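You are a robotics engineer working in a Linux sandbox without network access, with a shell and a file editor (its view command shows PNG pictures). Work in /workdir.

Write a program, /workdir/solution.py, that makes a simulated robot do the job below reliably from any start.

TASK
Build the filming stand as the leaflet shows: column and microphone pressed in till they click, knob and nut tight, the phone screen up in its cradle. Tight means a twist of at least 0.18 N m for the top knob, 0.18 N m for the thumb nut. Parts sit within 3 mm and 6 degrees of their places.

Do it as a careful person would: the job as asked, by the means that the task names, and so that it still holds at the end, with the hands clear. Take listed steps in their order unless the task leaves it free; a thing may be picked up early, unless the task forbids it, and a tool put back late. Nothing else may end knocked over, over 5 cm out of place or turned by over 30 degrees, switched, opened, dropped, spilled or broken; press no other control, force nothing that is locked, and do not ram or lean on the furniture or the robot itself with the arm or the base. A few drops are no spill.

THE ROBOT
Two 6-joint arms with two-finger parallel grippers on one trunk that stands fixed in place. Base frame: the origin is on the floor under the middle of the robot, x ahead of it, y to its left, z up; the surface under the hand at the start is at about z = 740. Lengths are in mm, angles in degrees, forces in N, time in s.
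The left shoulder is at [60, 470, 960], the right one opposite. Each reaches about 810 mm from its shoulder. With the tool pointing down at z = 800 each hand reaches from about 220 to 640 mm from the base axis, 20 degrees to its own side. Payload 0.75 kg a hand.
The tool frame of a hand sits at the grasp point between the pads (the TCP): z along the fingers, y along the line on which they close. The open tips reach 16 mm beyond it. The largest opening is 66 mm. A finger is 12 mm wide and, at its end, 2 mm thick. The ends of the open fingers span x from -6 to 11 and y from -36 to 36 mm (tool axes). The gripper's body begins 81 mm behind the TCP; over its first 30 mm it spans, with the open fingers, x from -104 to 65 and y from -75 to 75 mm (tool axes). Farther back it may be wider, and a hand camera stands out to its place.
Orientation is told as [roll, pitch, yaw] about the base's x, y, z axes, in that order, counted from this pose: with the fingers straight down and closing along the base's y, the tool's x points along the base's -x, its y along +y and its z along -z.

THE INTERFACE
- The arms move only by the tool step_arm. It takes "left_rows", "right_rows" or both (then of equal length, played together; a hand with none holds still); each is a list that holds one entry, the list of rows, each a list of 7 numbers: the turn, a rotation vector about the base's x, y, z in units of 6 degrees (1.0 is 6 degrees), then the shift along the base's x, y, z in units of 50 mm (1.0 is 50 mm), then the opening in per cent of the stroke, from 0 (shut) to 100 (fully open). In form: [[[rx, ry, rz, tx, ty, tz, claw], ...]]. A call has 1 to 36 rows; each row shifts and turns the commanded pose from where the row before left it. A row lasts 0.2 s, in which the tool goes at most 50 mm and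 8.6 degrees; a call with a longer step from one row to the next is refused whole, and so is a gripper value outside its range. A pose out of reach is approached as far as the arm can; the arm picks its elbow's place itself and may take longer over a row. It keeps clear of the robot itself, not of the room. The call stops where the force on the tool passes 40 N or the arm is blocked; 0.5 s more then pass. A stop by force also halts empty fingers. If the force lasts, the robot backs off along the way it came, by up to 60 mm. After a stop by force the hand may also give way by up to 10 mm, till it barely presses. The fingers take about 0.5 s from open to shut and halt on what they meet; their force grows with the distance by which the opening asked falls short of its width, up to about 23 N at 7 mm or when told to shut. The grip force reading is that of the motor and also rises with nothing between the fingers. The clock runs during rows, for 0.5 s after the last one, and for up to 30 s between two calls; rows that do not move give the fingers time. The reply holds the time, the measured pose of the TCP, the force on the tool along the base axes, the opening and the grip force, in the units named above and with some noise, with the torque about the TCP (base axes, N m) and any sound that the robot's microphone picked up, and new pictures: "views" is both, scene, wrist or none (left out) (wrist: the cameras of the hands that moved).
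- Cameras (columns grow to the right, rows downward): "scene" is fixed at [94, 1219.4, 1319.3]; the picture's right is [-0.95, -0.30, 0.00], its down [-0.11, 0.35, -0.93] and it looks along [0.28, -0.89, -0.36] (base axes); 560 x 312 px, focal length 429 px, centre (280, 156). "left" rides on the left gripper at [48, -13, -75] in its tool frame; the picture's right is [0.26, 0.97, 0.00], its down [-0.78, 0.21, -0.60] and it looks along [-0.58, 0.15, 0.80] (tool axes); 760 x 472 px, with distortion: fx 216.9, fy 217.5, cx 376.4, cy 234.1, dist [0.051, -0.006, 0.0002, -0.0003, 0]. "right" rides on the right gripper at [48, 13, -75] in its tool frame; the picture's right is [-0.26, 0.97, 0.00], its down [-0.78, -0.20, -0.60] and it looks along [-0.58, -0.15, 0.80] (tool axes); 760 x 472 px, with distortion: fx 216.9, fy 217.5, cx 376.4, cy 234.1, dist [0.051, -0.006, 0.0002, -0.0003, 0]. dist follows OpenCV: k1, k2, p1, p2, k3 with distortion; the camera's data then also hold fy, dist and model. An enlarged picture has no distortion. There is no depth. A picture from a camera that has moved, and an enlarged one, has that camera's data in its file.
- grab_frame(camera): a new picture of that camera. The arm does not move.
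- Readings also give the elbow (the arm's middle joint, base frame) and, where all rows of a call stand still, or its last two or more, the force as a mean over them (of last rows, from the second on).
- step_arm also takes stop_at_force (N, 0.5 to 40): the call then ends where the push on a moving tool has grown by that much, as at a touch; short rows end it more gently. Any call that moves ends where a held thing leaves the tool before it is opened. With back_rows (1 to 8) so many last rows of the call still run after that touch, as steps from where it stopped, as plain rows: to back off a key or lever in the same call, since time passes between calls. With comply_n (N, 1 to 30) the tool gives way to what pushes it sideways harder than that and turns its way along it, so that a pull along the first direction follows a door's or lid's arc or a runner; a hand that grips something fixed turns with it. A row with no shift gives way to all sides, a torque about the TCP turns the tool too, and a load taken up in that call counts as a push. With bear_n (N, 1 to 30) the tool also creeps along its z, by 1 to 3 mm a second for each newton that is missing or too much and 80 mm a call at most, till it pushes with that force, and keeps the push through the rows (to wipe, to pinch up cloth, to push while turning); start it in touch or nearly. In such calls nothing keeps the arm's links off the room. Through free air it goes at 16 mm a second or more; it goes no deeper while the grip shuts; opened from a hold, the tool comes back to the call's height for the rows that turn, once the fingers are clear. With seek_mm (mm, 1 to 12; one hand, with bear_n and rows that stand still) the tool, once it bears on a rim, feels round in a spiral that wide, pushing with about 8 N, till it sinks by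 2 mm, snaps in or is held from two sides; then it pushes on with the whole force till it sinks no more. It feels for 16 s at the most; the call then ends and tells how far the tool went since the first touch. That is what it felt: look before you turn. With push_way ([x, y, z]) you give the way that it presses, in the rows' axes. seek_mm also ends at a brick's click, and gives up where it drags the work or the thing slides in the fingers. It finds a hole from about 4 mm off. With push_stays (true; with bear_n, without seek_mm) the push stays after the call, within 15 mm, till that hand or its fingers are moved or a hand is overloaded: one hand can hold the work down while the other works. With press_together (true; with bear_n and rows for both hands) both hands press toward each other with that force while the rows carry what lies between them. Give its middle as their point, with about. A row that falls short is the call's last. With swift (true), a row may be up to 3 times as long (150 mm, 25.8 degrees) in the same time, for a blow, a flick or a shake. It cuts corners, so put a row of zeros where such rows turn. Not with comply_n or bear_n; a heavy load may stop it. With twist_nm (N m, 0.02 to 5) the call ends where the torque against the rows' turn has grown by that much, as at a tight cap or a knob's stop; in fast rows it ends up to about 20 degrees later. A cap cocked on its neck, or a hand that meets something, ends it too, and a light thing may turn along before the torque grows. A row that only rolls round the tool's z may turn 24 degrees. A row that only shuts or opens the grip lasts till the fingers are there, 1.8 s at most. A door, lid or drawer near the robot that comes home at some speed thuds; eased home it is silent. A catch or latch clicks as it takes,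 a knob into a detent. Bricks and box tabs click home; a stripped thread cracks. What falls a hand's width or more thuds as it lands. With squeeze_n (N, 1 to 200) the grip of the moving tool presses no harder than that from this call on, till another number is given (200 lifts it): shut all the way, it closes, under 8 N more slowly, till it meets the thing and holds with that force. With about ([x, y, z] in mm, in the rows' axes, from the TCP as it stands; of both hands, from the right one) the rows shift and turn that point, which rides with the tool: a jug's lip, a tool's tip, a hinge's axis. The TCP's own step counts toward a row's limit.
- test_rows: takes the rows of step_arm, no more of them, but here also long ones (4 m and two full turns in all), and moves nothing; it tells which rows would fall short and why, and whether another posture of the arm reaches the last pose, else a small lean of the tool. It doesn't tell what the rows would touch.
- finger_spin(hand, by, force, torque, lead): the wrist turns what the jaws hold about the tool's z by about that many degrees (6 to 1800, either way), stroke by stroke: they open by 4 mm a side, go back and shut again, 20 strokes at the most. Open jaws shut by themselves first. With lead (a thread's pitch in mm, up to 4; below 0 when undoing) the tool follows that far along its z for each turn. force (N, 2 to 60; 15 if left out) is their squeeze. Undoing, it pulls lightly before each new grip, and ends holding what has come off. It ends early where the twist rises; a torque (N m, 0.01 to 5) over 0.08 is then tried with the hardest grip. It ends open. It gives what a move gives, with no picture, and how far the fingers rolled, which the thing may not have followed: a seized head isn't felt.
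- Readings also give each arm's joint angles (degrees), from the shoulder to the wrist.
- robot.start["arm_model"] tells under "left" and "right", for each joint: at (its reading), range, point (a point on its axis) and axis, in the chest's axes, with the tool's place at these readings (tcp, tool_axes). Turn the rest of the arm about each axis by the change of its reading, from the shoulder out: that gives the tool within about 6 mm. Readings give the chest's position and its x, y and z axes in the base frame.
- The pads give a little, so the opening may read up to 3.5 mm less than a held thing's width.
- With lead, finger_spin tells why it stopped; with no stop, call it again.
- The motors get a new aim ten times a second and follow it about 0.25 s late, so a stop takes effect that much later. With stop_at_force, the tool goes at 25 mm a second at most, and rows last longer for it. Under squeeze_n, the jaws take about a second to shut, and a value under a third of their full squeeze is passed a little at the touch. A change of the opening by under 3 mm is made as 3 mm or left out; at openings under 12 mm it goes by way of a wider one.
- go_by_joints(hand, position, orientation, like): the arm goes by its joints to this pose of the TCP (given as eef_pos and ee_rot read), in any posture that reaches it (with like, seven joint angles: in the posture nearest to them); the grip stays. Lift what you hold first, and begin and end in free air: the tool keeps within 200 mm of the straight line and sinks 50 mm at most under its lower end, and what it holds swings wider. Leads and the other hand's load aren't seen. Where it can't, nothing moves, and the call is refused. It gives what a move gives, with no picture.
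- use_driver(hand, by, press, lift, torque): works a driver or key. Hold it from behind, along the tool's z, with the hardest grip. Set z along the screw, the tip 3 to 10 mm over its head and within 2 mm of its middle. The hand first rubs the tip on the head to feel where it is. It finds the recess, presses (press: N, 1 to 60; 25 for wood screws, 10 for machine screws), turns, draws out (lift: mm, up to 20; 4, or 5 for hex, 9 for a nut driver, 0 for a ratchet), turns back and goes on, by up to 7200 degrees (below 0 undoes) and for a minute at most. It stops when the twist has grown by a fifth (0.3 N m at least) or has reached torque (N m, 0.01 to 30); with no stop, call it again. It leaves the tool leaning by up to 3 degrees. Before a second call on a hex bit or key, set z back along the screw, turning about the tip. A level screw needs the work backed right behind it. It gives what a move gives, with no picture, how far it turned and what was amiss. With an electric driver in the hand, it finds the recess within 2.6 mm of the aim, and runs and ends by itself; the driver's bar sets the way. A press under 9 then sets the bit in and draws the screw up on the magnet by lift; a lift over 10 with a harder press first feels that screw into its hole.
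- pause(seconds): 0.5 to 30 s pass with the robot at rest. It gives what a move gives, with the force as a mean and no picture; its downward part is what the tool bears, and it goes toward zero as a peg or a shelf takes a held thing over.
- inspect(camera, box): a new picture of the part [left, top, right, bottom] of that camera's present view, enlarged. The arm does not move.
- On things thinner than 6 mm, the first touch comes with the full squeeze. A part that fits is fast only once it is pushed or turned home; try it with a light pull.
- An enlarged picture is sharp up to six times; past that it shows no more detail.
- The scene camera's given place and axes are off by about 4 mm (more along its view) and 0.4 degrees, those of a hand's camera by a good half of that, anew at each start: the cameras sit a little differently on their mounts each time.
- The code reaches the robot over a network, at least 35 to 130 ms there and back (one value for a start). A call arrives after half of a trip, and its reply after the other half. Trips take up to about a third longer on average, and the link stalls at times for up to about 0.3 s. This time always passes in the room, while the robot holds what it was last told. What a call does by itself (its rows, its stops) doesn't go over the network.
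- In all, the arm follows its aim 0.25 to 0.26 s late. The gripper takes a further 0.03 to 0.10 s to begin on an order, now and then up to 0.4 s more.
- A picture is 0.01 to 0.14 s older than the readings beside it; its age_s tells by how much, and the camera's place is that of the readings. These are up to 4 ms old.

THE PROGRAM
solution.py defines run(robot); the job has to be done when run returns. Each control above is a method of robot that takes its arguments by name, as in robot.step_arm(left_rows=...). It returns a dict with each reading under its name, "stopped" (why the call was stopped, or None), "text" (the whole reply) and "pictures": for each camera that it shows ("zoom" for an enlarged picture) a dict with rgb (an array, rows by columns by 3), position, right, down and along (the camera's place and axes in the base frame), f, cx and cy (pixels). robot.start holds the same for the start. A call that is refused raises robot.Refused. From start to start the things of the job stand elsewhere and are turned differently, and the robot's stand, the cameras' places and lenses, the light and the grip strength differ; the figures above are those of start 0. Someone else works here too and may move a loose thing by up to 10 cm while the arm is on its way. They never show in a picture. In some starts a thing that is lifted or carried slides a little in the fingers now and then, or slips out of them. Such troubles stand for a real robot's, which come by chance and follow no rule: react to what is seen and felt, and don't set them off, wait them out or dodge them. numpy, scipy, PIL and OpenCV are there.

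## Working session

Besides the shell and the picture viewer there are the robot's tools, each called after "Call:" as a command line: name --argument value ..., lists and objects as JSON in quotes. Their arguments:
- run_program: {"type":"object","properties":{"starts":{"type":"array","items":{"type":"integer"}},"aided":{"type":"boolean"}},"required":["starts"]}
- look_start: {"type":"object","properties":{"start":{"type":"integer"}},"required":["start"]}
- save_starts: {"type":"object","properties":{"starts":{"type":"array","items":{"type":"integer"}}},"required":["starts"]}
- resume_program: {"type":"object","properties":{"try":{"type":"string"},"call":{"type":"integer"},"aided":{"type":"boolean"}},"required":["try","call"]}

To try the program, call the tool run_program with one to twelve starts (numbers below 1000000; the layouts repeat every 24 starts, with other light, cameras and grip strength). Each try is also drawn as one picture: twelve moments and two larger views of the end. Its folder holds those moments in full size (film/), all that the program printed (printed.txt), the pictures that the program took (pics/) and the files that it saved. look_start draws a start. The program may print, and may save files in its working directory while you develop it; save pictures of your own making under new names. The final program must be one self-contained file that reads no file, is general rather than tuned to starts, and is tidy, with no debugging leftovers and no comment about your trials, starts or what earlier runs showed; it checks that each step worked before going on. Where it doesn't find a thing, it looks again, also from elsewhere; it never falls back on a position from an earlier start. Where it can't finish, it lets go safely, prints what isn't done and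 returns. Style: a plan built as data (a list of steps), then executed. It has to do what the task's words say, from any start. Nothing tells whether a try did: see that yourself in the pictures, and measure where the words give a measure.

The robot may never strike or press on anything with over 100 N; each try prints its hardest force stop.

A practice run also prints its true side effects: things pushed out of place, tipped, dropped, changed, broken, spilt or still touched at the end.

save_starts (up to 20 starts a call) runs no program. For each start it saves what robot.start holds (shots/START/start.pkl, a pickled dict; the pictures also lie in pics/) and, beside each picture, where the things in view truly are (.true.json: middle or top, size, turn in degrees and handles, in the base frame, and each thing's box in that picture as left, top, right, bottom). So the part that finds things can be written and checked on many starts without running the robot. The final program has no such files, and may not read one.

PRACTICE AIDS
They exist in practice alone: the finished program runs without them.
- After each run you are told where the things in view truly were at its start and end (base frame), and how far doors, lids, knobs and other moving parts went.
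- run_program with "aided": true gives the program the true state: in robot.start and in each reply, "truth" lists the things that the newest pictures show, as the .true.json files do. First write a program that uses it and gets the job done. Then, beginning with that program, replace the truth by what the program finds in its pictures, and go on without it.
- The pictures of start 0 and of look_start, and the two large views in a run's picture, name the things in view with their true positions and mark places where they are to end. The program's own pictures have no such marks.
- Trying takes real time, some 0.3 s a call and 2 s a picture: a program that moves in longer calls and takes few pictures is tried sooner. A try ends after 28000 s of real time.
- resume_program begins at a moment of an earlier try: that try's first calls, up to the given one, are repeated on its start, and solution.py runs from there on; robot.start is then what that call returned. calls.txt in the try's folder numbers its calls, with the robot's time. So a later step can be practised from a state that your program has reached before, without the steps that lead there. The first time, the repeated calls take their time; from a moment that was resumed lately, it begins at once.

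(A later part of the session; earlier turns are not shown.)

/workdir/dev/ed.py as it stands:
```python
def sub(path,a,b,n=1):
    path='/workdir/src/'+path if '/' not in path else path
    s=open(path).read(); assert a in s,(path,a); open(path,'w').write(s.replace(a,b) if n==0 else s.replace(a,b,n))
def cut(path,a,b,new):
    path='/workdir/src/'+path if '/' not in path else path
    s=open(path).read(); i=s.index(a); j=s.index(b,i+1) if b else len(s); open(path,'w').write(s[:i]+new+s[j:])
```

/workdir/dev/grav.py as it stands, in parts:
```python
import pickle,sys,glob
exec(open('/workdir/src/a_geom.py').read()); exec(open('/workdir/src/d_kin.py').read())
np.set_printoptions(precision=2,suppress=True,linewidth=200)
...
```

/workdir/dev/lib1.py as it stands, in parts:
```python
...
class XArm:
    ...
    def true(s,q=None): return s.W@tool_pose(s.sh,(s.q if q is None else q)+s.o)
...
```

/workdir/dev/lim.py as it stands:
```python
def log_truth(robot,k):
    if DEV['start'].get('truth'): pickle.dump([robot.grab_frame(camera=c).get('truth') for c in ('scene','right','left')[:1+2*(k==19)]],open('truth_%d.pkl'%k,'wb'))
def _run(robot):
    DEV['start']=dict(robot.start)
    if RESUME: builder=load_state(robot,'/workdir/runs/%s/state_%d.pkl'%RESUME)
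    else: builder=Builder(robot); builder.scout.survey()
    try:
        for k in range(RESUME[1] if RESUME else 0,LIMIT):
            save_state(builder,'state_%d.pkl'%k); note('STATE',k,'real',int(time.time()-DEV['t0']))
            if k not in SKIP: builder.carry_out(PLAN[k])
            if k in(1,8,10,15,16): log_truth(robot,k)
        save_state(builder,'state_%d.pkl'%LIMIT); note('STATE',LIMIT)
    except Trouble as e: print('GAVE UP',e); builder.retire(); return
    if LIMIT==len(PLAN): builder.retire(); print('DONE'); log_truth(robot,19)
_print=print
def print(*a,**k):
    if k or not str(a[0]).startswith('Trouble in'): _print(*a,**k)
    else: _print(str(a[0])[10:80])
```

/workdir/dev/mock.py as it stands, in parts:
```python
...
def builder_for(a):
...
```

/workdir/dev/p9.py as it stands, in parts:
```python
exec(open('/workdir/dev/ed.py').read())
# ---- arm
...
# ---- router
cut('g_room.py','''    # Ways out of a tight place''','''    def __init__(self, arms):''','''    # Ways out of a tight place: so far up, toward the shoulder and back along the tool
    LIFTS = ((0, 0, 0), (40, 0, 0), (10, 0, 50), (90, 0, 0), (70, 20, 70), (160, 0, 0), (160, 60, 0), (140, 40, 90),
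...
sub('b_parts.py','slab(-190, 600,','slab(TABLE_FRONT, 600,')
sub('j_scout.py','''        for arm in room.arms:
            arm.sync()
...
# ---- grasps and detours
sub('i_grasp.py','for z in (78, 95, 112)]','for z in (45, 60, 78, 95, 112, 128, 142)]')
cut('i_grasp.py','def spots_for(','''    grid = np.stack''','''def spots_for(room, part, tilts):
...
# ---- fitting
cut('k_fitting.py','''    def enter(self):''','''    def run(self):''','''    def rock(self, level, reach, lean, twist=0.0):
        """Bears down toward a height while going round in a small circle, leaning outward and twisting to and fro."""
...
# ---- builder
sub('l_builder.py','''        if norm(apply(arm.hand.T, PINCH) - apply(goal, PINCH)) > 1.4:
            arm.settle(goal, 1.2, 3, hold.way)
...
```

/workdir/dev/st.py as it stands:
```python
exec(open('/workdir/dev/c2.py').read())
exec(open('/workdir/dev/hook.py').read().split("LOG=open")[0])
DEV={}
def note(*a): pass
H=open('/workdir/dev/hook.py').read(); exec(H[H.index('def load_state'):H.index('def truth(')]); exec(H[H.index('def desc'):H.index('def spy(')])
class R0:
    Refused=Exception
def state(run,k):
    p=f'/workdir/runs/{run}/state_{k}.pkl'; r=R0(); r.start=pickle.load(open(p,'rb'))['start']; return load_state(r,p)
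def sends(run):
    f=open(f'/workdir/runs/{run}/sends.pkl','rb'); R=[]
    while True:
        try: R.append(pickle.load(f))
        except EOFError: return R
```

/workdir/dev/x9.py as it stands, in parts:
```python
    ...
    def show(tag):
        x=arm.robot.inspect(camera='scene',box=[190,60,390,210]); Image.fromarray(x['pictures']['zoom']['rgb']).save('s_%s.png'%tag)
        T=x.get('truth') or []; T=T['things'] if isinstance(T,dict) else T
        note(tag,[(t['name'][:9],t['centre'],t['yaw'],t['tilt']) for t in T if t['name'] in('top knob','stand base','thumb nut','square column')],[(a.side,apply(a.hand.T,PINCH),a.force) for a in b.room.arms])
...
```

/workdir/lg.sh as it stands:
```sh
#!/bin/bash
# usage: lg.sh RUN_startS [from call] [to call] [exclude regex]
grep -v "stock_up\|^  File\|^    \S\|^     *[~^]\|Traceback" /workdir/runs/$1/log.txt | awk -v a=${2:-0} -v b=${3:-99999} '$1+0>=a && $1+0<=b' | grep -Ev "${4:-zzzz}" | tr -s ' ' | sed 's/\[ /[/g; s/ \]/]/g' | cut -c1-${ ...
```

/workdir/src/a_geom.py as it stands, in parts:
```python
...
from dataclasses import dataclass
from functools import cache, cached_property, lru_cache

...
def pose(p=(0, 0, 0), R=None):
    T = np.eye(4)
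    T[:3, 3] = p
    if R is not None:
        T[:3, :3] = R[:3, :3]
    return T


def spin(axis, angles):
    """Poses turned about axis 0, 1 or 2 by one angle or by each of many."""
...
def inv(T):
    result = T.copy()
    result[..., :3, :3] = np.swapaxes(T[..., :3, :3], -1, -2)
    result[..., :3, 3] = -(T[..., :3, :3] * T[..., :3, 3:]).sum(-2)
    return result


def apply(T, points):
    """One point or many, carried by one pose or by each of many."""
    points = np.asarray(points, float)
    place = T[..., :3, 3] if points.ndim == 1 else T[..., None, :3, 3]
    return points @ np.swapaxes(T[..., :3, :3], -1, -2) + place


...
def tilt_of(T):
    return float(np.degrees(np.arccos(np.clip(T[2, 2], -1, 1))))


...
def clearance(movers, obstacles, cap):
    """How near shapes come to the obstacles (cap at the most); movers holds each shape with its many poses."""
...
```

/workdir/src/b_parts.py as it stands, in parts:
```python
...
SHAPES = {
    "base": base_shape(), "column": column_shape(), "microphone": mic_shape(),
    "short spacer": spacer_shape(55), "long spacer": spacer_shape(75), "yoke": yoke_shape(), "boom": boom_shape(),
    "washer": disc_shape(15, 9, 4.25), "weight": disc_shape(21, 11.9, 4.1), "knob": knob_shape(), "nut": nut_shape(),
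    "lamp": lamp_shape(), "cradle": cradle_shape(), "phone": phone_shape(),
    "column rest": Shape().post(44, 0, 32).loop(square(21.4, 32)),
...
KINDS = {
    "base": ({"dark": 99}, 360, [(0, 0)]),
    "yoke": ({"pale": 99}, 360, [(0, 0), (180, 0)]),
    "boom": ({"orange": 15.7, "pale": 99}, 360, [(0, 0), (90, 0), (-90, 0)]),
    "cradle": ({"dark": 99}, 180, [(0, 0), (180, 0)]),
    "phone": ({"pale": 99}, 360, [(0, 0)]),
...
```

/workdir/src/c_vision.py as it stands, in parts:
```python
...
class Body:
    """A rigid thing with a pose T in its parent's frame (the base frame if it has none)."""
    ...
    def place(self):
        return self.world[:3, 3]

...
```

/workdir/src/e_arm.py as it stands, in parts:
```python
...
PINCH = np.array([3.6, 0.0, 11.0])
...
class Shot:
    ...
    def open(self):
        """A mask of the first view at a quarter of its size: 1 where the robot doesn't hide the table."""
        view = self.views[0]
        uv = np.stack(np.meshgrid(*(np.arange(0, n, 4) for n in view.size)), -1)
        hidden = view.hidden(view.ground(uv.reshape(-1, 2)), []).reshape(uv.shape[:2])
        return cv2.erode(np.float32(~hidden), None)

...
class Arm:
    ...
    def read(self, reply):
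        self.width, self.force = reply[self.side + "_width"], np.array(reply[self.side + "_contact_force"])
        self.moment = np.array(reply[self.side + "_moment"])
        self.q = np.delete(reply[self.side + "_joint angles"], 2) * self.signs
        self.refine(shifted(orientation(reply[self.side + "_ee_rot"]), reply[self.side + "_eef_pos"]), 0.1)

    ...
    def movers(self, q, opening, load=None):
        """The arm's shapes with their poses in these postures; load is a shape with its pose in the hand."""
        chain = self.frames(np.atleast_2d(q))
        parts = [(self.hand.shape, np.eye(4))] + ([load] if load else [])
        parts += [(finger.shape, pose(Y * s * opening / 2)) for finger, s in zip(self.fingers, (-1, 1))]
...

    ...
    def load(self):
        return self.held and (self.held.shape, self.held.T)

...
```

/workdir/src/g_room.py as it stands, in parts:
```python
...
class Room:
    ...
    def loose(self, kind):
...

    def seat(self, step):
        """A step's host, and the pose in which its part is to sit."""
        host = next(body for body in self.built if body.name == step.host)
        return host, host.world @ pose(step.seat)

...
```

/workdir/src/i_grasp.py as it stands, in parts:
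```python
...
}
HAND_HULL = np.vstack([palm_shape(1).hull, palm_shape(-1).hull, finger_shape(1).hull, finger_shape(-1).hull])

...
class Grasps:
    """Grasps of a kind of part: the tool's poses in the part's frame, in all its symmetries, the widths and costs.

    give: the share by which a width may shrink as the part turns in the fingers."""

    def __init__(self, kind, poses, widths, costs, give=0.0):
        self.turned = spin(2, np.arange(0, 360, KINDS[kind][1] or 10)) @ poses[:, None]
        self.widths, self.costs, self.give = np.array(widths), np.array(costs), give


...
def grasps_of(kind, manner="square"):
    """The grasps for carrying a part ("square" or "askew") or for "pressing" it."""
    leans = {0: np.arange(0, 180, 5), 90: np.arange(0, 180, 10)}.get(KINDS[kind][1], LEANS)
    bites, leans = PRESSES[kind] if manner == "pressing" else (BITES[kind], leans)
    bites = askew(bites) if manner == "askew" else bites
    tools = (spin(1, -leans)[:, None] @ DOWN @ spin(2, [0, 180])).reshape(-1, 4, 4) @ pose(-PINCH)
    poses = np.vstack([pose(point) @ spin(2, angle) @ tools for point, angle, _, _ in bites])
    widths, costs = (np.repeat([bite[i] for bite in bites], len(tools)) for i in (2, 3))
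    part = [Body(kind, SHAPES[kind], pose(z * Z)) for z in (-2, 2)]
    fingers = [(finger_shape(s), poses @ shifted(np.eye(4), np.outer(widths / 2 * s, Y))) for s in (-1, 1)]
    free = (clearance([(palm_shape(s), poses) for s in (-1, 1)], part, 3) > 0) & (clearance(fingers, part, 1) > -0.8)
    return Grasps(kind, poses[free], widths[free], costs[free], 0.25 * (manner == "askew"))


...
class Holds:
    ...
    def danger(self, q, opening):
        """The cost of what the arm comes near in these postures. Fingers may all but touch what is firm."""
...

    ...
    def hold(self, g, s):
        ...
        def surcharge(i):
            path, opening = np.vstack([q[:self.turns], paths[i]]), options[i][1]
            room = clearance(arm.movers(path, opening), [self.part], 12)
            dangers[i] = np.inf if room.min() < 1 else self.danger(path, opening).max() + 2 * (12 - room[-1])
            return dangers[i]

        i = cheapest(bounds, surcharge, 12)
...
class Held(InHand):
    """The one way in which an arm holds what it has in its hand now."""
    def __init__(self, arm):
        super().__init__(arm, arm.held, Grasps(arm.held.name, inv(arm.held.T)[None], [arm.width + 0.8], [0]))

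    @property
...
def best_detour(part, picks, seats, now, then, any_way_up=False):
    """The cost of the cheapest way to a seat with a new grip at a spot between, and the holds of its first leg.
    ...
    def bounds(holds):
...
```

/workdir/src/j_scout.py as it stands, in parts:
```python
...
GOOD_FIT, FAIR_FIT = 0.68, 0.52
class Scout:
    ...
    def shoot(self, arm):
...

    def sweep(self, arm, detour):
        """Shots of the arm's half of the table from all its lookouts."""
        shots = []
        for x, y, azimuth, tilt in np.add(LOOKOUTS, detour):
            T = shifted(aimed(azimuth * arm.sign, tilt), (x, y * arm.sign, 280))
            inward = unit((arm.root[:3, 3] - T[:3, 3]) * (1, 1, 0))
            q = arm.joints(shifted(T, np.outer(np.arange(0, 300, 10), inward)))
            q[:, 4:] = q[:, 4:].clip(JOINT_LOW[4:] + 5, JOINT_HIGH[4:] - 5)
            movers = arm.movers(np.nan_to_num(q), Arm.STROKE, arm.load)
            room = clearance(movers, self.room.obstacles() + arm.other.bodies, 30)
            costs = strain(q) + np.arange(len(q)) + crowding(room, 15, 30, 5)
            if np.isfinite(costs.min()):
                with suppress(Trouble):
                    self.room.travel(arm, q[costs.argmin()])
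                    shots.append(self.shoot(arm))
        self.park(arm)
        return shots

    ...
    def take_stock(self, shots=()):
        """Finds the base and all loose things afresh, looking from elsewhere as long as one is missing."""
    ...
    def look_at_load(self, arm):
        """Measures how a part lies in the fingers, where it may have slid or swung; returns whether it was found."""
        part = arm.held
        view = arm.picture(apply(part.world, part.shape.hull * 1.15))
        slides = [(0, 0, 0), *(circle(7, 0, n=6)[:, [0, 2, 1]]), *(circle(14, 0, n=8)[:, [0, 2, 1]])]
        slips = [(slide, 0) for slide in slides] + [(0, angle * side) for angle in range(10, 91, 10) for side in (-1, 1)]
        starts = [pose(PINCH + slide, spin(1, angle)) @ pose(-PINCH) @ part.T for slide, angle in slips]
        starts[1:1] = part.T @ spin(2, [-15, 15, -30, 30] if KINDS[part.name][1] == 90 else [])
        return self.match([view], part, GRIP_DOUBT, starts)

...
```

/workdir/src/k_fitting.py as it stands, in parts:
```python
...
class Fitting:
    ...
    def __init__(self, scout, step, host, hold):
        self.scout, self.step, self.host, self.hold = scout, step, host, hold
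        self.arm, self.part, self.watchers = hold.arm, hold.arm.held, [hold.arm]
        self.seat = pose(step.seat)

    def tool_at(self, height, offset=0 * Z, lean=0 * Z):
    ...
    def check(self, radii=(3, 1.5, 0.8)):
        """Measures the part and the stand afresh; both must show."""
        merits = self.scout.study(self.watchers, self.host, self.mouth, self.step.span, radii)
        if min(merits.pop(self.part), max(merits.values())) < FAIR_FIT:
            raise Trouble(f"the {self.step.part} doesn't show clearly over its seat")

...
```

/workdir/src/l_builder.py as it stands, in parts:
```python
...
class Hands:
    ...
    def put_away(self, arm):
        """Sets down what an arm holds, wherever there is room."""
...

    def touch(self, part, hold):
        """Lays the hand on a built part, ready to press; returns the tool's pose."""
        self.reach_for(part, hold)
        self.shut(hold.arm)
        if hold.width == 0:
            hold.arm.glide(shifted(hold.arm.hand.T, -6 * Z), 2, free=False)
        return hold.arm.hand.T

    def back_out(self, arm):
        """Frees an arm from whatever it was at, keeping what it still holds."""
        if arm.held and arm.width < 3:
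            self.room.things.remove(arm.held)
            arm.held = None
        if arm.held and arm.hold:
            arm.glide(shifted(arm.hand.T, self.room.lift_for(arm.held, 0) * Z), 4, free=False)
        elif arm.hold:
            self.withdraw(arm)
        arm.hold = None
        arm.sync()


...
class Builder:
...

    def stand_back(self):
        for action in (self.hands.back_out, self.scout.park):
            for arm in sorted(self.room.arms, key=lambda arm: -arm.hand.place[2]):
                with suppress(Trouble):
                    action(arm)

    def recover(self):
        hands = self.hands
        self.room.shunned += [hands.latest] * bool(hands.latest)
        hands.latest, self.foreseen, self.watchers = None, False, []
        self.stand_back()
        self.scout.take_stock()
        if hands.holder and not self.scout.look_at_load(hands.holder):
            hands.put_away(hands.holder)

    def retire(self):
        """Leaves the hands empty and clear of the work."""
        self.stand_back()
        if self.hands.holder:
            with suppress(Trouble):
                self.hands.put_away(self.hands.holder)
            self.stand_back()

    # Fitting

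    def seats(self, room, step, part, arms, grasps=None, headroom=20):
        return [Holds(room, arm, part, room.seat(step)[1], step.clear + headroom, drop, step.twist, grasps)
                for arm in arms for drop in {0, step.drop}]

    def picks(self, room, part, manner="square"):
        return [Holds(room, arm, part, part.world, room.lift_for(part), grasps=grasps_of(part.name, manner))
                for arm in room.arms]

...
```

View /workdir/dev/sheet.png

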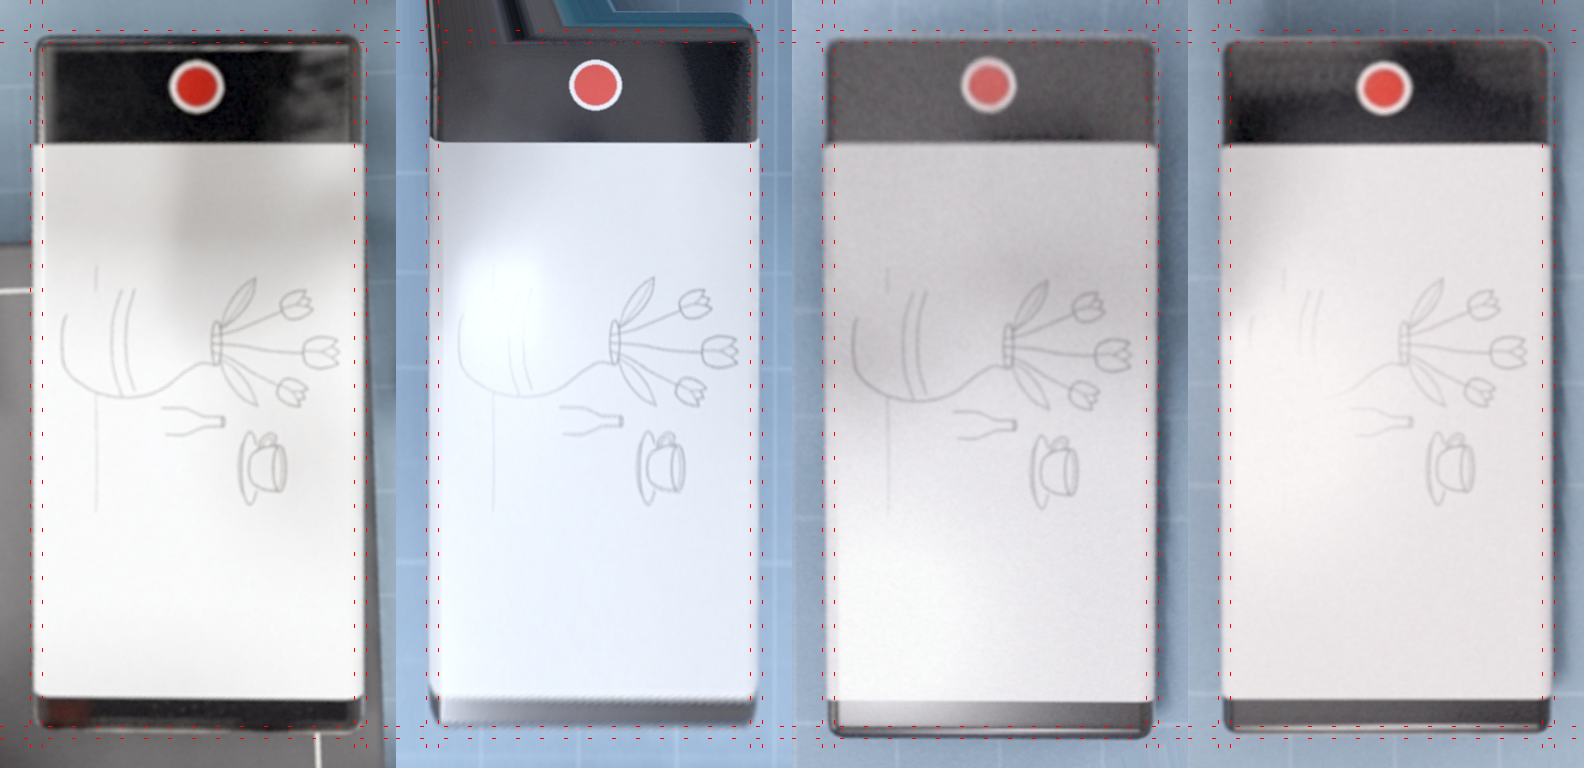

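```bash
cd /workdir && for d in runs/031_* runs/032_* runs/036_*; do awk -v d=$d '/STATE 18/{f=1} f&&/choose/{g=$0; sub(/.*\] [rl]/,"",g)} f&&/choose/{split($0,a,"|"); c=a[2]} f&&/ enter /{s=s" "$4":"($5=="None"?"drop":$5=="rock"?"rock":"lean")} f&&/GAUGE/{m=$0; sub(/.*GAUGE phone/,"",m)} END{if(f)print d,c,s,m}' $d/log.txt | tr -s ' ' | cut -c1-230; done
```

```text
runs/031_start0 r35u az88 c9 [-0. 0. 8.] True 0:drop 1:lean [ 0.11 0.27 0.21 0.08 -1.01 -0.05]
runs/031_start2 r45u az87 c10 [0. 0. 8.] True 0:drop 1:lean [ 0.59 0.06 0.05 0.09 -0.96 0.03]
runs/031_start3 r5^ az92 c13 [0. 0. 6.] True 0:drop [-0.01 -0.07 -0.05 0.05 -0.83 0.05]
runs/031_start4 r15u az86 c4 [0. 0. 9.] True 0:drop [ 0.15 0.81 0.11 -0.05 -1. -0.01]
runs/031_start6 r35u az72 c9 [-0. 0. 8.] True 0:drop [-0.39 0.56 0.03 -0.05 -0.6 -0.1 ]
runs/031_start7 r35^ az87 c9 [-0. 0. 8.] True 0:drop 1:lean [ 0.38 0.07 -0.02 -0.05 -0.83 0.22]
runs/031_start8 r46u az84 c10 [0. 0. 8.] True 0:drop [ 0.35 0.12 0.07 0.09 -0.83 0.01]
runs/031_start9 r35u az84 c9 [-0. 0. 8.] True 0:drop [ 0.48 1.13 -0. 0.26 -0.55 0.05]
runs/032_start10 r25u az87 c7 [-0. 0. 8.] True 0:drop [-0.21 0.33 0.04 -0.01 -0.74 -0.02]
runs/032_start14 r5^ az87 c13 [0. 0. 6.] True 0:drop [ 0.34 -0.31 -0. 0.06 -0.87 -0.11]
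runs/032_start15 r55u az87 c9 [0. 0. 8.] True 0:drop [ 0.26 0.28 0.2 -0.12 -0.96 -0.21]
runs/032_start16 r5^ az86 c28 [0. 0. 6.] True 0:drop [-0.2 -0.26 0.1 -0.06 -0.97 0.13]
runs/032_start17 r35u az86 c9 [-0. 0. 8.] True 0:drop 0:rock 1:lean [-0.05 0.36 -0.5 -0.09 -0.03 -0.27]
runs/032_start19 r35^ az89 c9 [ -0. -14. 8.] True 0:drop [ 0.16 0.47 0.11 0.08 -1.01 -0.05]
runs/032_start20 r35u az86 c9 [-0. 0. 8.] True 0:drop 0:rock 1:lean [ 0.23 0.81 0.27 -0.02 -1.12 -0.2 ]
runs/032_start21 r0u az52 c10 [0. 0. 6.] True 0:drop 0:rock 1:lean [ 0.69 0.66 -0.05 -0.02 -0.84 0.01]
runs/036_start23 r25^ az89 c7 [0. 0. 8.] True 0:drop 0:rock 1:lean [ 0.73 0.18 -0.09 -0.12 -0.79 0.04]
runs/036_start312 r35^ az92 c49 [-0. 0. 8.] True 0:drop 0:rock 1:lean 1:rock 2:lean 2:rock 3:drop 3:rock 4:lean 4:rock 5:lean 5:rock 6:drop 6:rock 7:lean 7:rock 8:lean 8:rock 0:drop 0:rock 1:lean [ 0.04 -0.49 0.03 0.05 -0.89 0.17]
runs/036_start316 r15u az92 c4 [0. 0. 9.] True 0:drop [ 0.49 -0.38 0.11 -0.13 -1.01 -0.06]
runs/036_start321 r35u az89 c9 [-0. 0. 8.] True 0:drop 0:rock 1:lean [-0.13 0.36 0.15 0.06 -0.87 -0.4 ]
runs/036_start325 l56u az-90 c10 [ 0. 14. 8.] True 0:drop [-0.67 -1.19 0.09 -0.16 -0.54 0.12]
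runs/036_start330 r25^ az89 c7 [0. 0. 8.] True 0:drop [ 0.4 0.03 -0.26 -0.06 -0.46 0.11]
runs/036_start333 r5^ az89 c13 [0. 0. 6.] True 0:drop [ 0.24 -0.17 0.06 0.04 -0.9 0.06]
runs/036_start334 r35^ az89 c9 [-0. 0. 8.] True 0:drop [-0.32 -0.66 0.06 -0.05 -0.82 -0.04]
runs/036_start339 r5^ az104 c42 [0. 0. 8.] True 0:drop 0:drop [ 0.27 -0.79 -0.01 -0.06 -0.94 0.11]
runs/036_start999989 r55u az90 c9 [0. 0. 8.] True 0:drop 0:rock [-0.11 0.77 0.29 -0.21 -1.08 -0.64]
```

```bash
cd /workdir && W=170 ./lg.sh 036_start316 835 935 | sed -E 's/(short|yoke|long s|washer|knob|lamp|weight|column|boom) [01]\.[0-9]+\/[0-9]+ //g' | grep -v "grip " | tail -50; echo; W=170 ./lg.sh 036_start333 385 402; echo;  W=170 ./lg.sh 036_start334 145 160
```

```text
 840 1530 fit101 study nut 0.88/205 | base[-0.3 0.7 0. 0. 0. -0.3] hand[0.3 -0.7 -0.4 -0.1 -0.1
 845 1540 stroke 0.14 [-6.3 -6.1 -0.2] [-0.4 -0.3 -0.1 0.5 -0.5 -0.4] [3.4 -3. 23.4] 24.60
 847 1547 screw 7.42 0.00
 849 1552 stroke 0.13 [-4. -5.2 -0.5] [-1.2 0.8 -1.4 0.3 -0.3 -0.2] [1.8 -2.1 24.2] 24.20
 851 1558 screw 7.16 -0.01
 853 1564 stroke 0.14 [-5.9 -5.1 0.] [-1. 1.4 -0.9 0.3 -0. -0.1] [2.6 -2.9 24.2] 24.00
 855 1570 screw 6.90 0.00
 857 1575 stroke 0.15 [-7.6 -8.3 -0.2] [-1.8 2. -0.5 0.1 -0.1 -0.5] [2.1 -2.5 23.3] 24.00
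 859 1581 screw 6.64 0.01
 861 1586 stroke 0.16 [-6.1 -6. 0.2] [-2.3 2.8 1.1 0.6 -0.4 -0.1] [1.5 -1.2 24.1] 24.00
 863 1593 screw 6.38 0.02
 865 1598 stroke 0.22 [-7.6 -8.9 0.2] [-3.5 3.5 -0.1 0.5 -0.1 0.1] [1.2 -1.6 23.6] 24.00
 867 1604 screw 6.12 0.08
 869 1609 stroke 0.19 [-7.7 -8.4 0.2] [-4. 4. -0.4 0.5 -0.3 -0.3] [1.4 -0.9 24.6] 24.00
 871 1616 screw 5.86 0.04
 873 1621 stroke 0.15 [-7.8 -7.6 -0.3] [-3.5 4.1 0.5 0.4 -0.3 0.1] [1.9 -1. 23.7] 24.00
 875 1627 screw 5.60 -0.00
 877 1632 stroke 0.19 [-6.9 -6. 0.4] [-4.7 4.2 -0.2 0.4 -0.3 -0.2] [1.6 -0.4 24.1] 24.00
 879 1639 screw 5.34 0.03
 881 1644 stroke 0.18 [-7.5 -6.2 -0.4] [-4.1 5.2 0.9 0.4 -0.2 -0.5] [1.5 -0.2 24.8] 24.00
 885 1650 fit102 study nut 0.86/189 | base[0. 0.2 0. -0. 0. 0.6] boom[-0. 0.1 0.
 885 1650 drift [0.29 5.85]
 886 1652 screw 5.13 0.03
 888 1658 stroke 0.14 [-8.1 -8.7 0.8] [0.6 0.1 0.5 0.6 -0.3 -1.4] [-0.3 -0.8 24.2] 24.00
 890 1664 screw 4.87 -0.02
 892 1669 stroke 0.13 [-6.4 -7. 0.5] [1. 0.9 0.6 0.7 -0.5 -1.1] [1. -1.3 23.8] 24.00
 894 1675 screw 4.61 -0.02
 896 1681 stroke 0.18 [-12.1 -11.5 -0.9] [-0.8 2.2 -1. 0.5 -0.1 -1.5] [3.3 -2.9 21.3] 24.00
 898 1687 screw 4.35 0.03
 900 1692 stroke 0.17 [-10.6 -9.8 -0.8] [-0.1 2.7 0.5 0.8 -0.3 -1.5] [3.4 -3.2 22.5] 24.00
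 902 1699 screw 4.09 0.02
 904 1704 stroke 0.11 [-9.6 -9.2 -0.5] [-0.5 3.1 0.6 1. -0.1 -1.6] [5. -3.8 21.8] 24.00
 906 1710 screw 3.83 -0.04
 908 1716 stroke 0.15 [-10.9 -9.5 1.1] [-0.1 3.5 2.4 1. -0.7 -1.] [3.5 -3. 22.2] 24.00
 910 1722 screw 3.57 -0.00
 912 1727 stroke 0.15 [-14.2 -12.8 -1.] [-1.3 4.6 -1.6 0.5 0.2 -1.6] [4.5 -4.4 21.5] 24.00
 914 1734 screw 3.31 -0.00
 916 1739 stroke 0.14 [-7.7 -7.3 0.4] [-1.2 4.3 -0.6 0.7 -0.2 -1.1] [2.7 -3. 22.9] 24.00
 918 1745 screw 3.05 -0.00
 920 1750 stroke 0.19 [-11.5 -10. -1.3] [-2.2 5. 0.1 0.8 0. -1.1] [4.7 -3.3 22.4] 23.80
 922 1757 screw 2.79 0.04
 924 1762 stroke 0.17 [-9.2 -8.3 -0.3] [-1.7 4.9 1.1 0.8 -0.3 -0.9] [2.9 -2.5 23.2] 24.00
 928 1768 fit103 study nut 0.86/190 | base[1.5 0.6 0. -0. 0. 1.1] hand[-1.5 -0.
 928 1768 drift [nan nan]
 928 1768 TROUBLE the stand gives way as the nut is turned

 388 646 fit062 study base 0.91/942 column 0.96/112 short 0.83/107 yoke 1.00/111 | base[-1.5 -0.1 -0. -0. -0. 0.4] hand[1.5 0.1 0.7 0.1 -0. -0.1] column[0.3 0.1 1.5 -0.1 
 392 651 grip 0 0.00
 396 657 TROUBLE the right arm can't reach that far
 396 657 TROUBLE the right arm can't reach that far
 399 660 grip 20 20.00

 145 268 grip 0 0.00
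 147 271 press 4 0.00 [0.8 0.3 8.4] 0.00
 148 273 press 7 0.16 [2.3 0.6 11.4] 0.00
 149 275 > heard: snap
 149 275 press 10 0.35 [2. 4. 13.1] 0.00
 151 277 grip 20 20.00
 153 280 STATE 4 real 464
 153 280 choose ===== short spacer [-170. 45. -6.] r59u az76 c28 | r60u az2 c25 [0. 0. 30.] True
 155 287 fit020 look_at x2 short 0.84/275 | short [7.2 -4.2 4.3 -4.4 -10.4 3.3]
 155 287 TROUBLE the right arm can't reach that far
 158 290 grip 49.60 50.00
```

```bash
cd /workdir && cp -r src old/src_ctx11 && cat dev/ed.py dev/why.py && python3 - <<'E'
exec(open('/workdir/dev/ed.py').read())
sub('i_grasp.py','''    give: the share by which a width may shrink as the part turns in the fingers."""

    def __init__(self, kind, poses, widths, costs, give=0.0):
        self.turned = spin(2, np.arange(0, 360, KINDS[kind][1] or 10)) @ poses[:, None]
        self.widths, self.costs, self.give = np.array(widths), np.array(costs), give
''','''    give: the share by which a width may shrink as the part turns in the fingers;
    spare: the least room that the open hand must leave the part."""

    def __init__(self, kind, poses, widths, costs, give=0.0, spare=1.0):
        self.turned = spin(2, np.arange(0, 360, KINDS[kind][1] or 10)) @ poses[:, None]
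        self.widths, self.costs, self.give, self.spare = np.array(widths), np.array(costs), give, spare
''',1)
sub('i_grasp.py','''    part = [Body(kind, SHAPES[kind], pose(z * Z)) for z in (-2, 2)]
''','''    if kind in FLAT:
        costs = costs + 6 * np.maximum(30 - (apply(poses, EYE) - apply(poses, PINCH))[:, 2], 0)
    part = [Body(kind, SHAPES[kind], pose(z * Z)) for z in (-2, 2)]
''',1)
sub('i_grasp.py','''HAND_HULL =''','''# These parts are hard to measure if the hand's camera, about here in the tool frame, sees them edge on
FLAT, EYE = ("yoke", "boom", "cradle", "phone"), np.array([48.0, 0.0, -75.0])
HAND_HULL =''',1)
sub('i_grasp.py','''            dangers[i] = np.inf if room.min() < 1 else self.danger(path, opening).max() + 2 * (12 - room[-1])
            return dangers[i]
''','''            if room.min() < self.grasps.spare:
                return np.inf
            dangers[i] = self.danger(path, opening).max() + 2 * (12 - room[-1])
            return dangers[i]
''',1)
sub('i_grasp.py','''        super().__init__(arm, arm.held, Grasps(arm.held.name, inv(arm.held.T)[None], [arm.width + 0.8], [0]))
''','''        part = arm.held
        spare = clearance([(arm.hand.shape, arm.hand.T[None])], [part], 2)[0] - 1
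        super().__init__(arm, part, Grasps(part.name, inv(part.T)[None], [arm.width + 0.8], [0], spare=spare))
''',1)
sub('k_fitting.py','''        """Measures the part and the stand afresh; both must show."""
        merits = self.scout.study(self.watchers, self.host, self.mouth, self.step.span, radii)
''','''        """Measures the part, which may have slid in the fingers, and the stand afresh; both must show."""
        study = partial(self.scout.study, self.watchers, self.host, self.mouth, self.step.span, radii)
        merits = study()
        if merits[self.part] < self.merit - 0.08 and self.scout.look_at_load(self.arm):
            merits = study()
        self.merit = min(merits[self.part], GOOD_FIT + 0.08)
''',1)
sub('k_fitting.py','''        self.seat = pose(step.seat)
''','''        self.seat, self.merit = pose(step.seat), GOOD_FIT
''',1)
sub('a_geom.py','cached_property, lru_cache','cached_property, lru_cache, partial',1)
sub('g_room.py','''    def seat(self, step):''','''    def check_load(self, arm):
        """Forgets a part that has left the fingers."""
        if arm.held and arm.width < 3:
            self.things.remove(arm.held)
            arm.held = None

    def seat(self, step):''',1)
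sub('l_builder.py','''        if arm.held and arm.width < 3:
            self.room.things.remove(arm.held)
            arm.held = None
''','''        self.room.check_load(arm)
''',1)
sub('j_scout.py','''                    shots.append(self.shoot(arm))
''','''                    shots.append(self.shoot(arm))
                self.room.check_load(arm)
''',1)
E
sed -n '/def check/,/def move/p' src/k_fitting.py
```

```text
def sub(path,a,b,n=1):
    path='/workdir/src/'+path if '/' not in path else path
    s=open(path).read(); assert a in s,(path,a); open(path,'w').write(s.replace(a,b) if n==0 else s.replace(a,b,n))
def cut(path,a,b,new):
    path='/workdir/src/'+path if '/' not in path else path
    s=open(path).read(); i=s.index(a); j=s.index(b,i+1) if b else len(s); open(path,'w').write(s[:i]+new+s[j:])
# why.py CASE... : plays the mock till a step can't be planned, then tells why and draws the room
import sys,os
A=sys.argv[1:]; __name__='x'
exec(open('/workdir/dev/mock.py').read())
T_=open('/workdir/dev/top.py').read(); exec(T_[T_.index('def plan_view'):T_.index('if __name__')])
np.set_printoptions(precision=1,suppress=True,linewidth=200)
ims=[]
for a in A:
    b,k=builder_for(a); M.update(b=b,t=0,calls=0); print('==',a); room=b.room
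    try:
        for step in PLAN[k:]: getattr(b,step.action)(step)
        print('   fine'); continue
    except Trouble as e: print('   ',e)
    part=room.loose(step.part)[0]; print('   ',part.place,'tilt %.0f'%tilt_of(part.world),'lift',room.lift_for(part))
    def report(tag):
        P=b.picks(room,part); print('   ',tag,[(p.arm.side[0],int(np.isfinite(p.bounds).any(1).sum()),int(np.isfinite(p.costs).sum()),np.sort(p.costs)[:2]) for p in P])
    report('all')
    for x in list(room.things):
        if x is not part and (norm(x.place-part.place)<170 or x.name=='leaflet'):
            i=room.things.index(x); room.things.pop(i); report('without '+x.name); room.things.insert(i,x)
    S=b.seats(room,step,part,room.arms,None,10); print('    seats',[(p.arm.side[0],int(np.isfinite(p.costs).sum()),np.sort(p.costs)[:2]) for p in S])
    ims.append(plan_view(b,a+' '+step.part,0.6))
if ims: tile(ims,2)
    def check(self, radii=(3, 1.5, 0.8)):
        """Measures the part, which may have slid in the fingers, and the stand afresh; both must show."""
        study = partial(self.scout.study, self.watchers, self.host, self.mouth, self.step.span, radii)
        merits = study()
        if merits[self.part] < self.merit - 0.08 and self.scout.look_at_load(self.arm):
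            merits = study()
        self.merit = min(merits[self.part], GOOD_FIT + 0.08)
        if min(merits.pop(self.part), max(merits.values())) < FAIR_FIT:
            raise Trouble(f"the {self.step.part} doesn't show clearly over its seat")

    def move(self, *stations):
```

```bash
cd /workdir && python3 - <<'E'
import glob,re,collections
import numpy as np
S=collections.defaultdict(list); L=collections.defaultdict(list); D=collections.defaultdict(list)
for d in sorted(glob.glob('runs/03[126]_*')):
    part=None; held=False; last=None
    for l in open(d+'/log.txt'):
        m=re.search(r'choose ===== (\w+)',l)
        if m: part=m.group(1)[:6]; last=None
        if 'look_at_load' in l:
            m=re.search(r' ([\d.]+)/(\d+)',l); s,c=float(m.group(1)),int(m.group(2)); L[part].append(s*c/(c+15)); held=True
        if re.search(r' grip [1-9]',l) : held=False
        m=re.search(r'study (\w+)(?: s)? ([\d.]+)/(\d+)',l)
        if m and held and part.startswith(m.group(1)[:4]):
            s,c=float(m.group(2)),int(m.group(3)); v=s*c/(c+15); S[part].append(v)
            if last is not None: D[part].append(v-last)
            last=v
for p in S: print(p,len(S[p]),'study',np.percentile(S[p],[0,3,10,50]).round(2),'load',np.percentile(L[p],[0,3,10,50]).round(2),'drop',np.sort(D[p])[:5].round(2))
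E
```

```text
column 95 study [0.69 0.72 0.78 0.86] load [0.69 0.71 0.77 0.85] drop [-0.09 -0.09 -0.08 -0.08 -0.04]
microp 65 study [0.66 0.81 0.84 0.89] load [0.76 0.76 0.77 0.87] drop [-0.19 -0.04 -0.03 -0.03 -0.03]
yoke 87 study [0.22 0.72 0.79 0.85] load [0.56 0.61 0.71 0.84] drop [-0.09 -0.08 -0.07 -0.06 -0.06]
long 69 study [0.88 0.89 0.92 0.94] load [0.84 0.86 0.88 0.91] drop [-0.03 -0.02 -0.01 -0.01 -0.  ]
boom 90 study [0.42 0.85 0.87 0.91] load [0.72 0.73 0.77 0.82] drop [-0.47 -0.06 -0.05 -0.05 -0.05]
washer 61 study [0.66 0.68 0.74 0.84] load [0.64 0.76 0.77 0.88] drop [-0.06 -0.05 -0.04 -0.03 -0.02]
knob 64 study [0.74 0.78 0.81 0.87] load [0.75 0.79 0.83 0.87] drop [-0.11 -0.04 -0.04 -0.04 -0.04]
lamp 117 study [0.69 0.79 0.81 0.86] load [0.68 0.74 0.81 0.86] drop [-0.09 -0.07 -0.05 -0.05 -0.04]
weight 115 study [0.67 0.76 0.79 0.87] load [0.68 0.7  0.73 0.89] drop [-0.12 -0.05 -0.05 -0.05 -0.04]
nut 59 study [0.68 0.69 0.73 0.81] load [0.7  0.76 0.78 0.85] drop [-0.07 -0.04 -0.03 -0.03 -0.02]
cradle 56 study [0.46 0.74 0.78 0.82] load [0.   0.71 0.76 0.85] drop [-0.36 -0.07 -0.05 -0.05 -0.05]
phone 78 study [0.35 0.51 0.62 0.72] load [0.02 0.73 0.77 0.83] drop [-0.33 -0.28 -0.2  -0.12 -0.12]
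```

```bash
cd /workdir && python3 - <<'E'
exec(open('/workdir/dev/ed.py').read())
sub('k_fitting.py','''        if merits[self.part] < self.merit - 0.08 and self.scout.look_at_load(self.arm):
            merits = study()
        self.merit = min(merits[self.part], GOOD_FIT + 0.08)
''','''        if merits[self.part] < GOOD_FIT and self.scout.look_at_load(self.arm):
            merits = study()
''',1)
sub('k_fitting.py','''        self.seat, self.merit = pose(step.seat), GOOD_FIT
''','''        self.seat = pose(step.seat)
''',1)
cut('l_builder.py','    def stand_back(self):','    # Fitting','''    def with_each_arm(self, action):
        for arm in sorted(self.room.arms, key=lambda arm: -arm.hand.place[2]):
            with suppress(Trouble):
                action(arm)

    def recover(self):
        """Frees the hands, sets down a part that they hold badly, and finds all things afresh."""
        hands = self.hands
        self.room.shunned += [hands.latest] * bool(hands.latest)
        hands.latest, self.foreseen, self.watchers = None, False, []
        self.with_each_arm(hands.back_out)
        self.with_each_arm(hands.secure)
        self.with_each_arm(self.scout.park)
        self.scout.take_stock()
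        if hands.holder:
            hands.secure(hands.holder)

    def retire(self):
        """Leaves the hands empty and clear of the work."""
        for action in (self.hands.back_out, self.hands.put_away, self.hands.back_out, self.scout.park):
            self.with_each_arm(action)

''')
sub('l_builder.py','''        part = arm.held
        holds = best_detour(part, [Held(arm)], [], self.room, self.room, True)[1]
''','''        part = arm.held
        if part is None:
            return
        holds = best_detour(part, [Held(arm)], [], self.room, self.room, True)[1]
''',1)
sub('l_builder.py','''    def touch(self, part, hold):''','''    def secure(self, arm):
        """Sets down what an arm holds unless it is seen to be held firmly."""
        self.room.check_load(arm)
        if arm.held and not (self.scout.look_at_load(arm) and Held(arm).is_firm):
            self.put_away(arm)

    def touch(self, part, hold):''',1)
sub('l_builder.py','''        self.stand_back()
''','''        self.with_each_arm(self.scout.park)
''',1)
E
grep -n "stand_back" src/*.py dev/lim.py dev/mock.py; cat dev/prep.py; ./build.sh; OMP_NUM_THREADS=1 python3 dev/why.py 036_start324:2
```

```text
exec(open('/workdir/dev/cal1.py').read().split("if __name__")[0])
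import re
def cached(s):
    f=f'/workdir/dev/cache_{s}.pkl'
    if not os.path.exists(f):
        arms,shots=load(s,False)
        pickle.dump(([(a.told_root,a.errors,a.fixes) for a in arms],[(x.camera.T,0) for x in shots]),open(f,'wb'))
    A,S=pickle.load(open(f,'rb'))
    d=run_dir(s); R=pickle.load(open(d+'/rec.pkl','rb')); rob=FakeRobot(pickle.load(open(d+'/start.pkl','rb')))
    arms=[]; Arm(rob,'right',arms); Arm(rob,'left',arms); shots=[]
    for a,(r,e,fx) in zip(arms,A): a.told_root,a.errors,a.fixes=r,e,fx; a.calibrate()
    for f,z,(T,B) in zip(R[:20:2],R[1:20:2],S):
        a=[a for a in arms if a.side==f['side']][0]; a.q,a.width=f['q'],f['width']; a.other.q,a.other.width=f['oq'],f['owidth']; a.update(); a.other.update()
        shots.append(Shot(a,[view_of(f,None),view_of(z,None)])); shots[-1].camera.T=T
    return arms,shots
def true_parts(s):
    M=inv(true_mat(s)); out=[]
    for t in truth_things(s):
        n=NAMES[t['name']]; out.append((n,apply(M,t['centre']),t['yaw']+90,t['tilt']))
    return out
2673 solution.py
== 036_start324:2
    no hand can bring the microphone to its place
    [ 191.6 -255.9   -0.4] tilt 85 lift 40.0
    all [('r', 57, 0, array([inf, inf])), ('l', 0, 0, array([inf, inf]))]
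    without leaflet [('r', 57, 36, array([0.8, 0.9])), ('l', 0, 0, array([inf, inf]))]
    without column rest [('r', 57, 0, array([inf, inf])), ('l', 0, 0, array([inf, inf]))]
    without lamp [('r', 57, 0, array([inf, inf])), ('l', 0, 0, array([inf, inf]))]
    without lamp [('r', 57, 0, array([inf, inf])), ('l', 0, 0, array([inf, inf]))]
    seats [('r', 37, array([0., 0.])), ('l', 21, array([0., 0.]))]
```

View /workdir/dev/sheet.png

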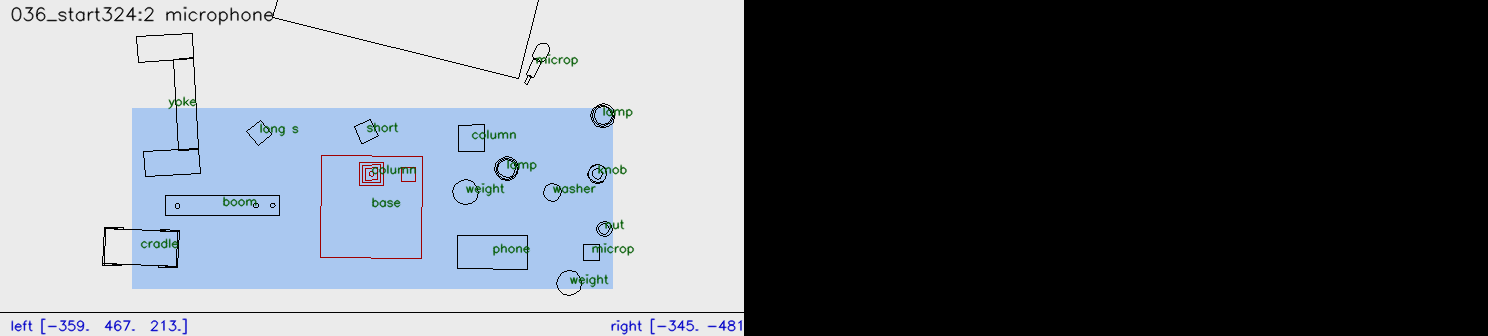

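```bash
cd /workdir && cat dev/top.py | head -40; for r in 032_start12 036_start324 036_start312; do grep -m1 "fit0.. leaflet" runs/$r/log.txt; grep -m1 stock_up runs/$r/log.txt | cut -c1-700; done; W=200 ./lg.sh 032_start12 60 130 | head -30
```

```text
# top.py RUN:K ... : plan views of the states
import sys,os; sys.path.insert(0,'dev')
from st import *
def plan_view(b,title,S=0.8):
    im=np.full((int(560*S),int(1240*S),3),235,np.uint8)
    px=lambda p:np.stack([(620-p[...,1])*S,(330-p[...,0])*S],-1).round().astype(np.int32)
    cv2.fillPoly(im,[px(np.array(rect(-150,150,-400,400,0)))],(170,200,240)); cv2.line(im,tuple(px(np.array([-190,-700]))),tuple(px(np.array([-190,700]))),(0,0,0))
    for x in b.room.things:
        for c in x.shape.corners:
            h=cv2.convexHull(px(apply(x.world,c))); cv2.polylines(im,[h],True,(160,0,0) if x in b.room.built else (0,0,0),1)
        cv2.putText(im,x.name[:6],tuple(px(apply(x.world,x.shape.middle))),0,.4,(0,90,0),1,cv2.LINE_AA)
    for a in b.room.arms: cv2.putText(im,'%s %s'%(a.side,a.root[:3,3].round()),(10+600*(a.side=='right'),im.shape[0]-6),0,.45,(0,0,200),1,cv2.LINE_AA)
    cv2.putText(im,title,(10,20),0,.6,(0,0,0),1,cv2.LINE_AA); return im
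if __name__=='__main__':
    tile([plan_view(state(a.split(':')[0],int(a.split(':')[1])),a) for a in sys.argv[1:]],2 if len(sys.argv)>3 else 1)
  34    57 seek stock_up 0 leafl[253 -40   0] base[-15   0   0] yoke[157 311   0] boom[-12 270   0] cradl[-82 386   0] phone[ -90 -200   11] colum[ 100 -165    0] colum[ 102 -210   16] lamp[  49 -224    0] lamp[ 138 -384    0] long [110 189   0] short[112  10   0] micro[ -90 -365    0] micro[ 191 -256   -1] weigh[  10 -155    0] weigh[-141 -328    0] knob[  41 -375    0] washe[  10 -300    0] nut[ -51 -387    0]
  34    61 fit001 leaflet leafle 0.74/550 | leafle[-0.1  2.1  0.   0.1 -0.2  0.2]
  34    61 seek stock_up 0 leafl[251 -38   0] base[-15   0   0] yoke[157 311   0] boom[-12 270   0] cradl[-82 386   0] phone[ -90 -200   12] colum[ 100 -165    0] colum[ 102 -210   16] lamp[  50 -224    0] lamp[ 138 -384    1] long [110 188   0] short[112  10   0] micro[ -90 -365    1] micro[ 192 -256    0] weigh[  10 -155    0] weigh[-141 -328    0] knob[  41 -375    0] washe[  10 -300    0] nut[ -51 -386    0]
  34    56 fit001 leaflet leafle 0.69/549 | leafle[-1.8 -2.8  0.1 -0.2  0.2 -0.6]
  34    56 seek stock_up 0 leafl[179 107   0] base[-15   0   0] yoke[ 81 323   0] boom[-12 270   0] cradl[-134  338    0] phone[ -90 -200   11] colum[ 100 -165    0] colum[110 -71  16] lamp[ 116 -363    1] lamp[ 120 -254    0] long [-132   17    0] short[-92 117   0] micro[ -90 -365    0] micro[  19 -312    5] weigh[ -12 -159    0] weigh[  36 -261    0] knob[ -27 -364    0] washe[  29 -374    0] nut[-120 -287    0]
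 63 125 fit006 study column 0.98/617 | base[-0.8 0.2 0. 0. 0. 0.] hand[1. -0.5 -0. 0.1 -0.4 -0.]
 63 125 GAUGE column [-0.03 0.01 2.09 0.05 0.48 -0.01]
 63 125 STATE 1 real 217
 67 138 fit007 study base 0.78/533 column 0.74/381 | base[0.5 0.9 0. -0. -0. 0.] hand[-0.5 -0.9 -2.7 0.4 0.3 0.]
 71 144 grip 0 19.30
 72 146 press 4 0.00 [0.3 -0.9 9.8] 19.30
 73 147 press 7 0.40 [0.9 0.1 13.4] 19.30
 74 149 press 10 0.41 [1.1 0.9 14.8] 19.30
 75 150 press 13 0.55 [2.8 2.2 17.4] 19.30
 76 152 > heard: snap
 76 152 press 16 0.76 [2.1 1.3 20.2] 19.30
 78 154 grip 40.10 40.20
 81 157 STATE 2 real 263
 81 157 TROUBLE no hand can bring the microphone to its place
 116 219 rss 426
 116 219 TROUBLE no hand can bring the microphone to its place
```

```bash
cd /workdir && cat > dev/x33.py <<'E'
import sys,os
__name__='x'
exec(open('/workdir/dev/mock.py').read())
np.set_printoptions(precision=1,suppress=True,linewidth=200)
b,k=builder_for('036_start324:2'); room=b.room; part=room.loose('microphone')[0]; lf=room.loose('leaflet')[0]
print('axis in leaflet frame',apply(inv(lf.world)@part.world,np.outer([0,14,32,44,56,74],Z)))
P=b.picks(room,part)[0]; arm=P.arm
rows=[]
for g,s in zip(*np.nonzero(np.isfinite(P.bounds))):
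    w=P.grasps.widths[g]; T=P.tools[g,s]
    r=[]
    for sp in (0,6,10):
        palm,*fingers,fore=arm.movers(P.q[0,g,s],w+sp); r.append(clearance(fingers,[lf],30)[0])
    rows.append((w,180-tilt_of(T),np.degrees(np.arctan2(T[1,2],T[0,2])),np.degrees(np.arcsin(T[2,1])),P.bounds[g,s],clearance([palm,fore],[lf],30)[0],*r))
rows=np.array(rows); rows=rows[np.argsort(-np.minimum(rows[:,5],rows[:,7]))]; print(rows[:25])
E
OMP_NUM_THREADS=1 python3 dev/x33.py; grep -h -A3 leaflet runs/036_start324/printed.txt | head; python3 - <<'E'
import json,glob
for s in (300,324):
  for f in sorted(glob.glob(f'/workdir/shots/{s}/pics/*scene.true.json')):
    d=json.load(open(f)); d=d['things'] if isinstance(d,dict) else d
    print(s,[t for t in d if t['name'] in('microphone',) or 'leaf' in t['name'] or 'mat' in t['name']])
E
```

```text
axis in leaflet frame [[  -5.6 -225.9    0.1]
 [   8.  -228.9    1.3]
 [  25.5 -232.9    3. ]
 [  37.2 -235.5    4.1]
 [  48.8 -238.1    5.1]
 [  66.3 -242.1    6.8]]
[[ 22.6  52.1  78.4  51.8  17.9  30.   12.8  10.9   9.7]
 [ 22.6  51.8  72.   51.8   6.1  30.   12.5  10.6   9.4]
 [ 22.6  51.8  72.  -51.8  19.3  30.   12.5  10.6   9.4]
 [ 22.6  51.9  65.6 -51.8  12.   30.   12.2  10.3   9.1]
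 [ 22.6  51.9  65.6  51.8   1.1  30.   12.2  10.3   9.1]
 [ 22.6  52.3  59.3 -51.8   6.   30.   11.9  10.1   8.8]
 [ 22.6  52.3  59.3  51.8   0.   30.   11.9  10.1   8.8]
 [ 22.6  53.1  53.1  51.8   0.   30.   11.7   9.9   8.6]
 [ 22.6  53.1  53.1 -51.8   1.3  30.   11.7   9.9   8.6]
 [ 22.6  54.1  47.  -51.8   0.2  30.   11.5   9.7   8.5]
 [ 22.6  54.1  47.   51.8   0.5  30.   11.5   9.7   8.5]
 [ 22.6  55.5  41.2  51.8   3.3  30.   11.4   9.5   8.3]
 [ 22.6  55.5  41.2 -51.8   2.7  30.   11.4   9.5   8.3]
 [ 22.6  57.1  35.5 -51.8   5.4  30.   11.3   9.5   8.2]
 [ 22.6  57.1  35.5  51.8   6.   30.   11.3   9.5   8.2]
 [ 22.6  42.5  79.9  41.9  14.5  25.4  11.5   9.3   7.8]
 [ 22.6  42.   72.5  41.9   3.6  25.6  11.2   9.    7.5]
 [ 22.6  41.9  65.   41.9   0.1  24.5  11.    8.8   7.3]
 [ 22.6  42.4  57.6  41.9   0.   23.7  10.8   8.6   7.1]
 [ 22.6  43.3  50.4  41.9   0.8  24.6  10.6   8.4   7. ]
 [ 13.7  52.1  78.4  51.8   5.7  30.   10.2   8.4   7.2]
 [ 13.7  52.1  78.4 -51.8  19.2  30.   10.2   8.4   7.2]
 [ 22.6  44.7  43.4 -41.9  22.5  24.8  10.5   8.3   6.8]
 [ 22.6  44.7  43.4  41.9   7.5  26.3  10.5   8.3   6.8]
 [ 13.7  52.7  84.6  51.8  17.4  30.   10.1   8.2   7. ]]
300 [{'name': 'microphone', 'centre': [639.0, -268.0, 750.0], 'size': [23.0, 23.0, 74.0], 'yaw': -77.0, 'tilt': 83, 'foot_top_z': [732.0, 767.0]}]
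324 [{'name': 'microphone', 'centre': [639.0, -268.0, 750.0], 'size': [23.0, 23.0, 74.0], 'yaw': -77.0, 'tilt': 83, 'foot_top_z': [732.0, 767.0]}]
```

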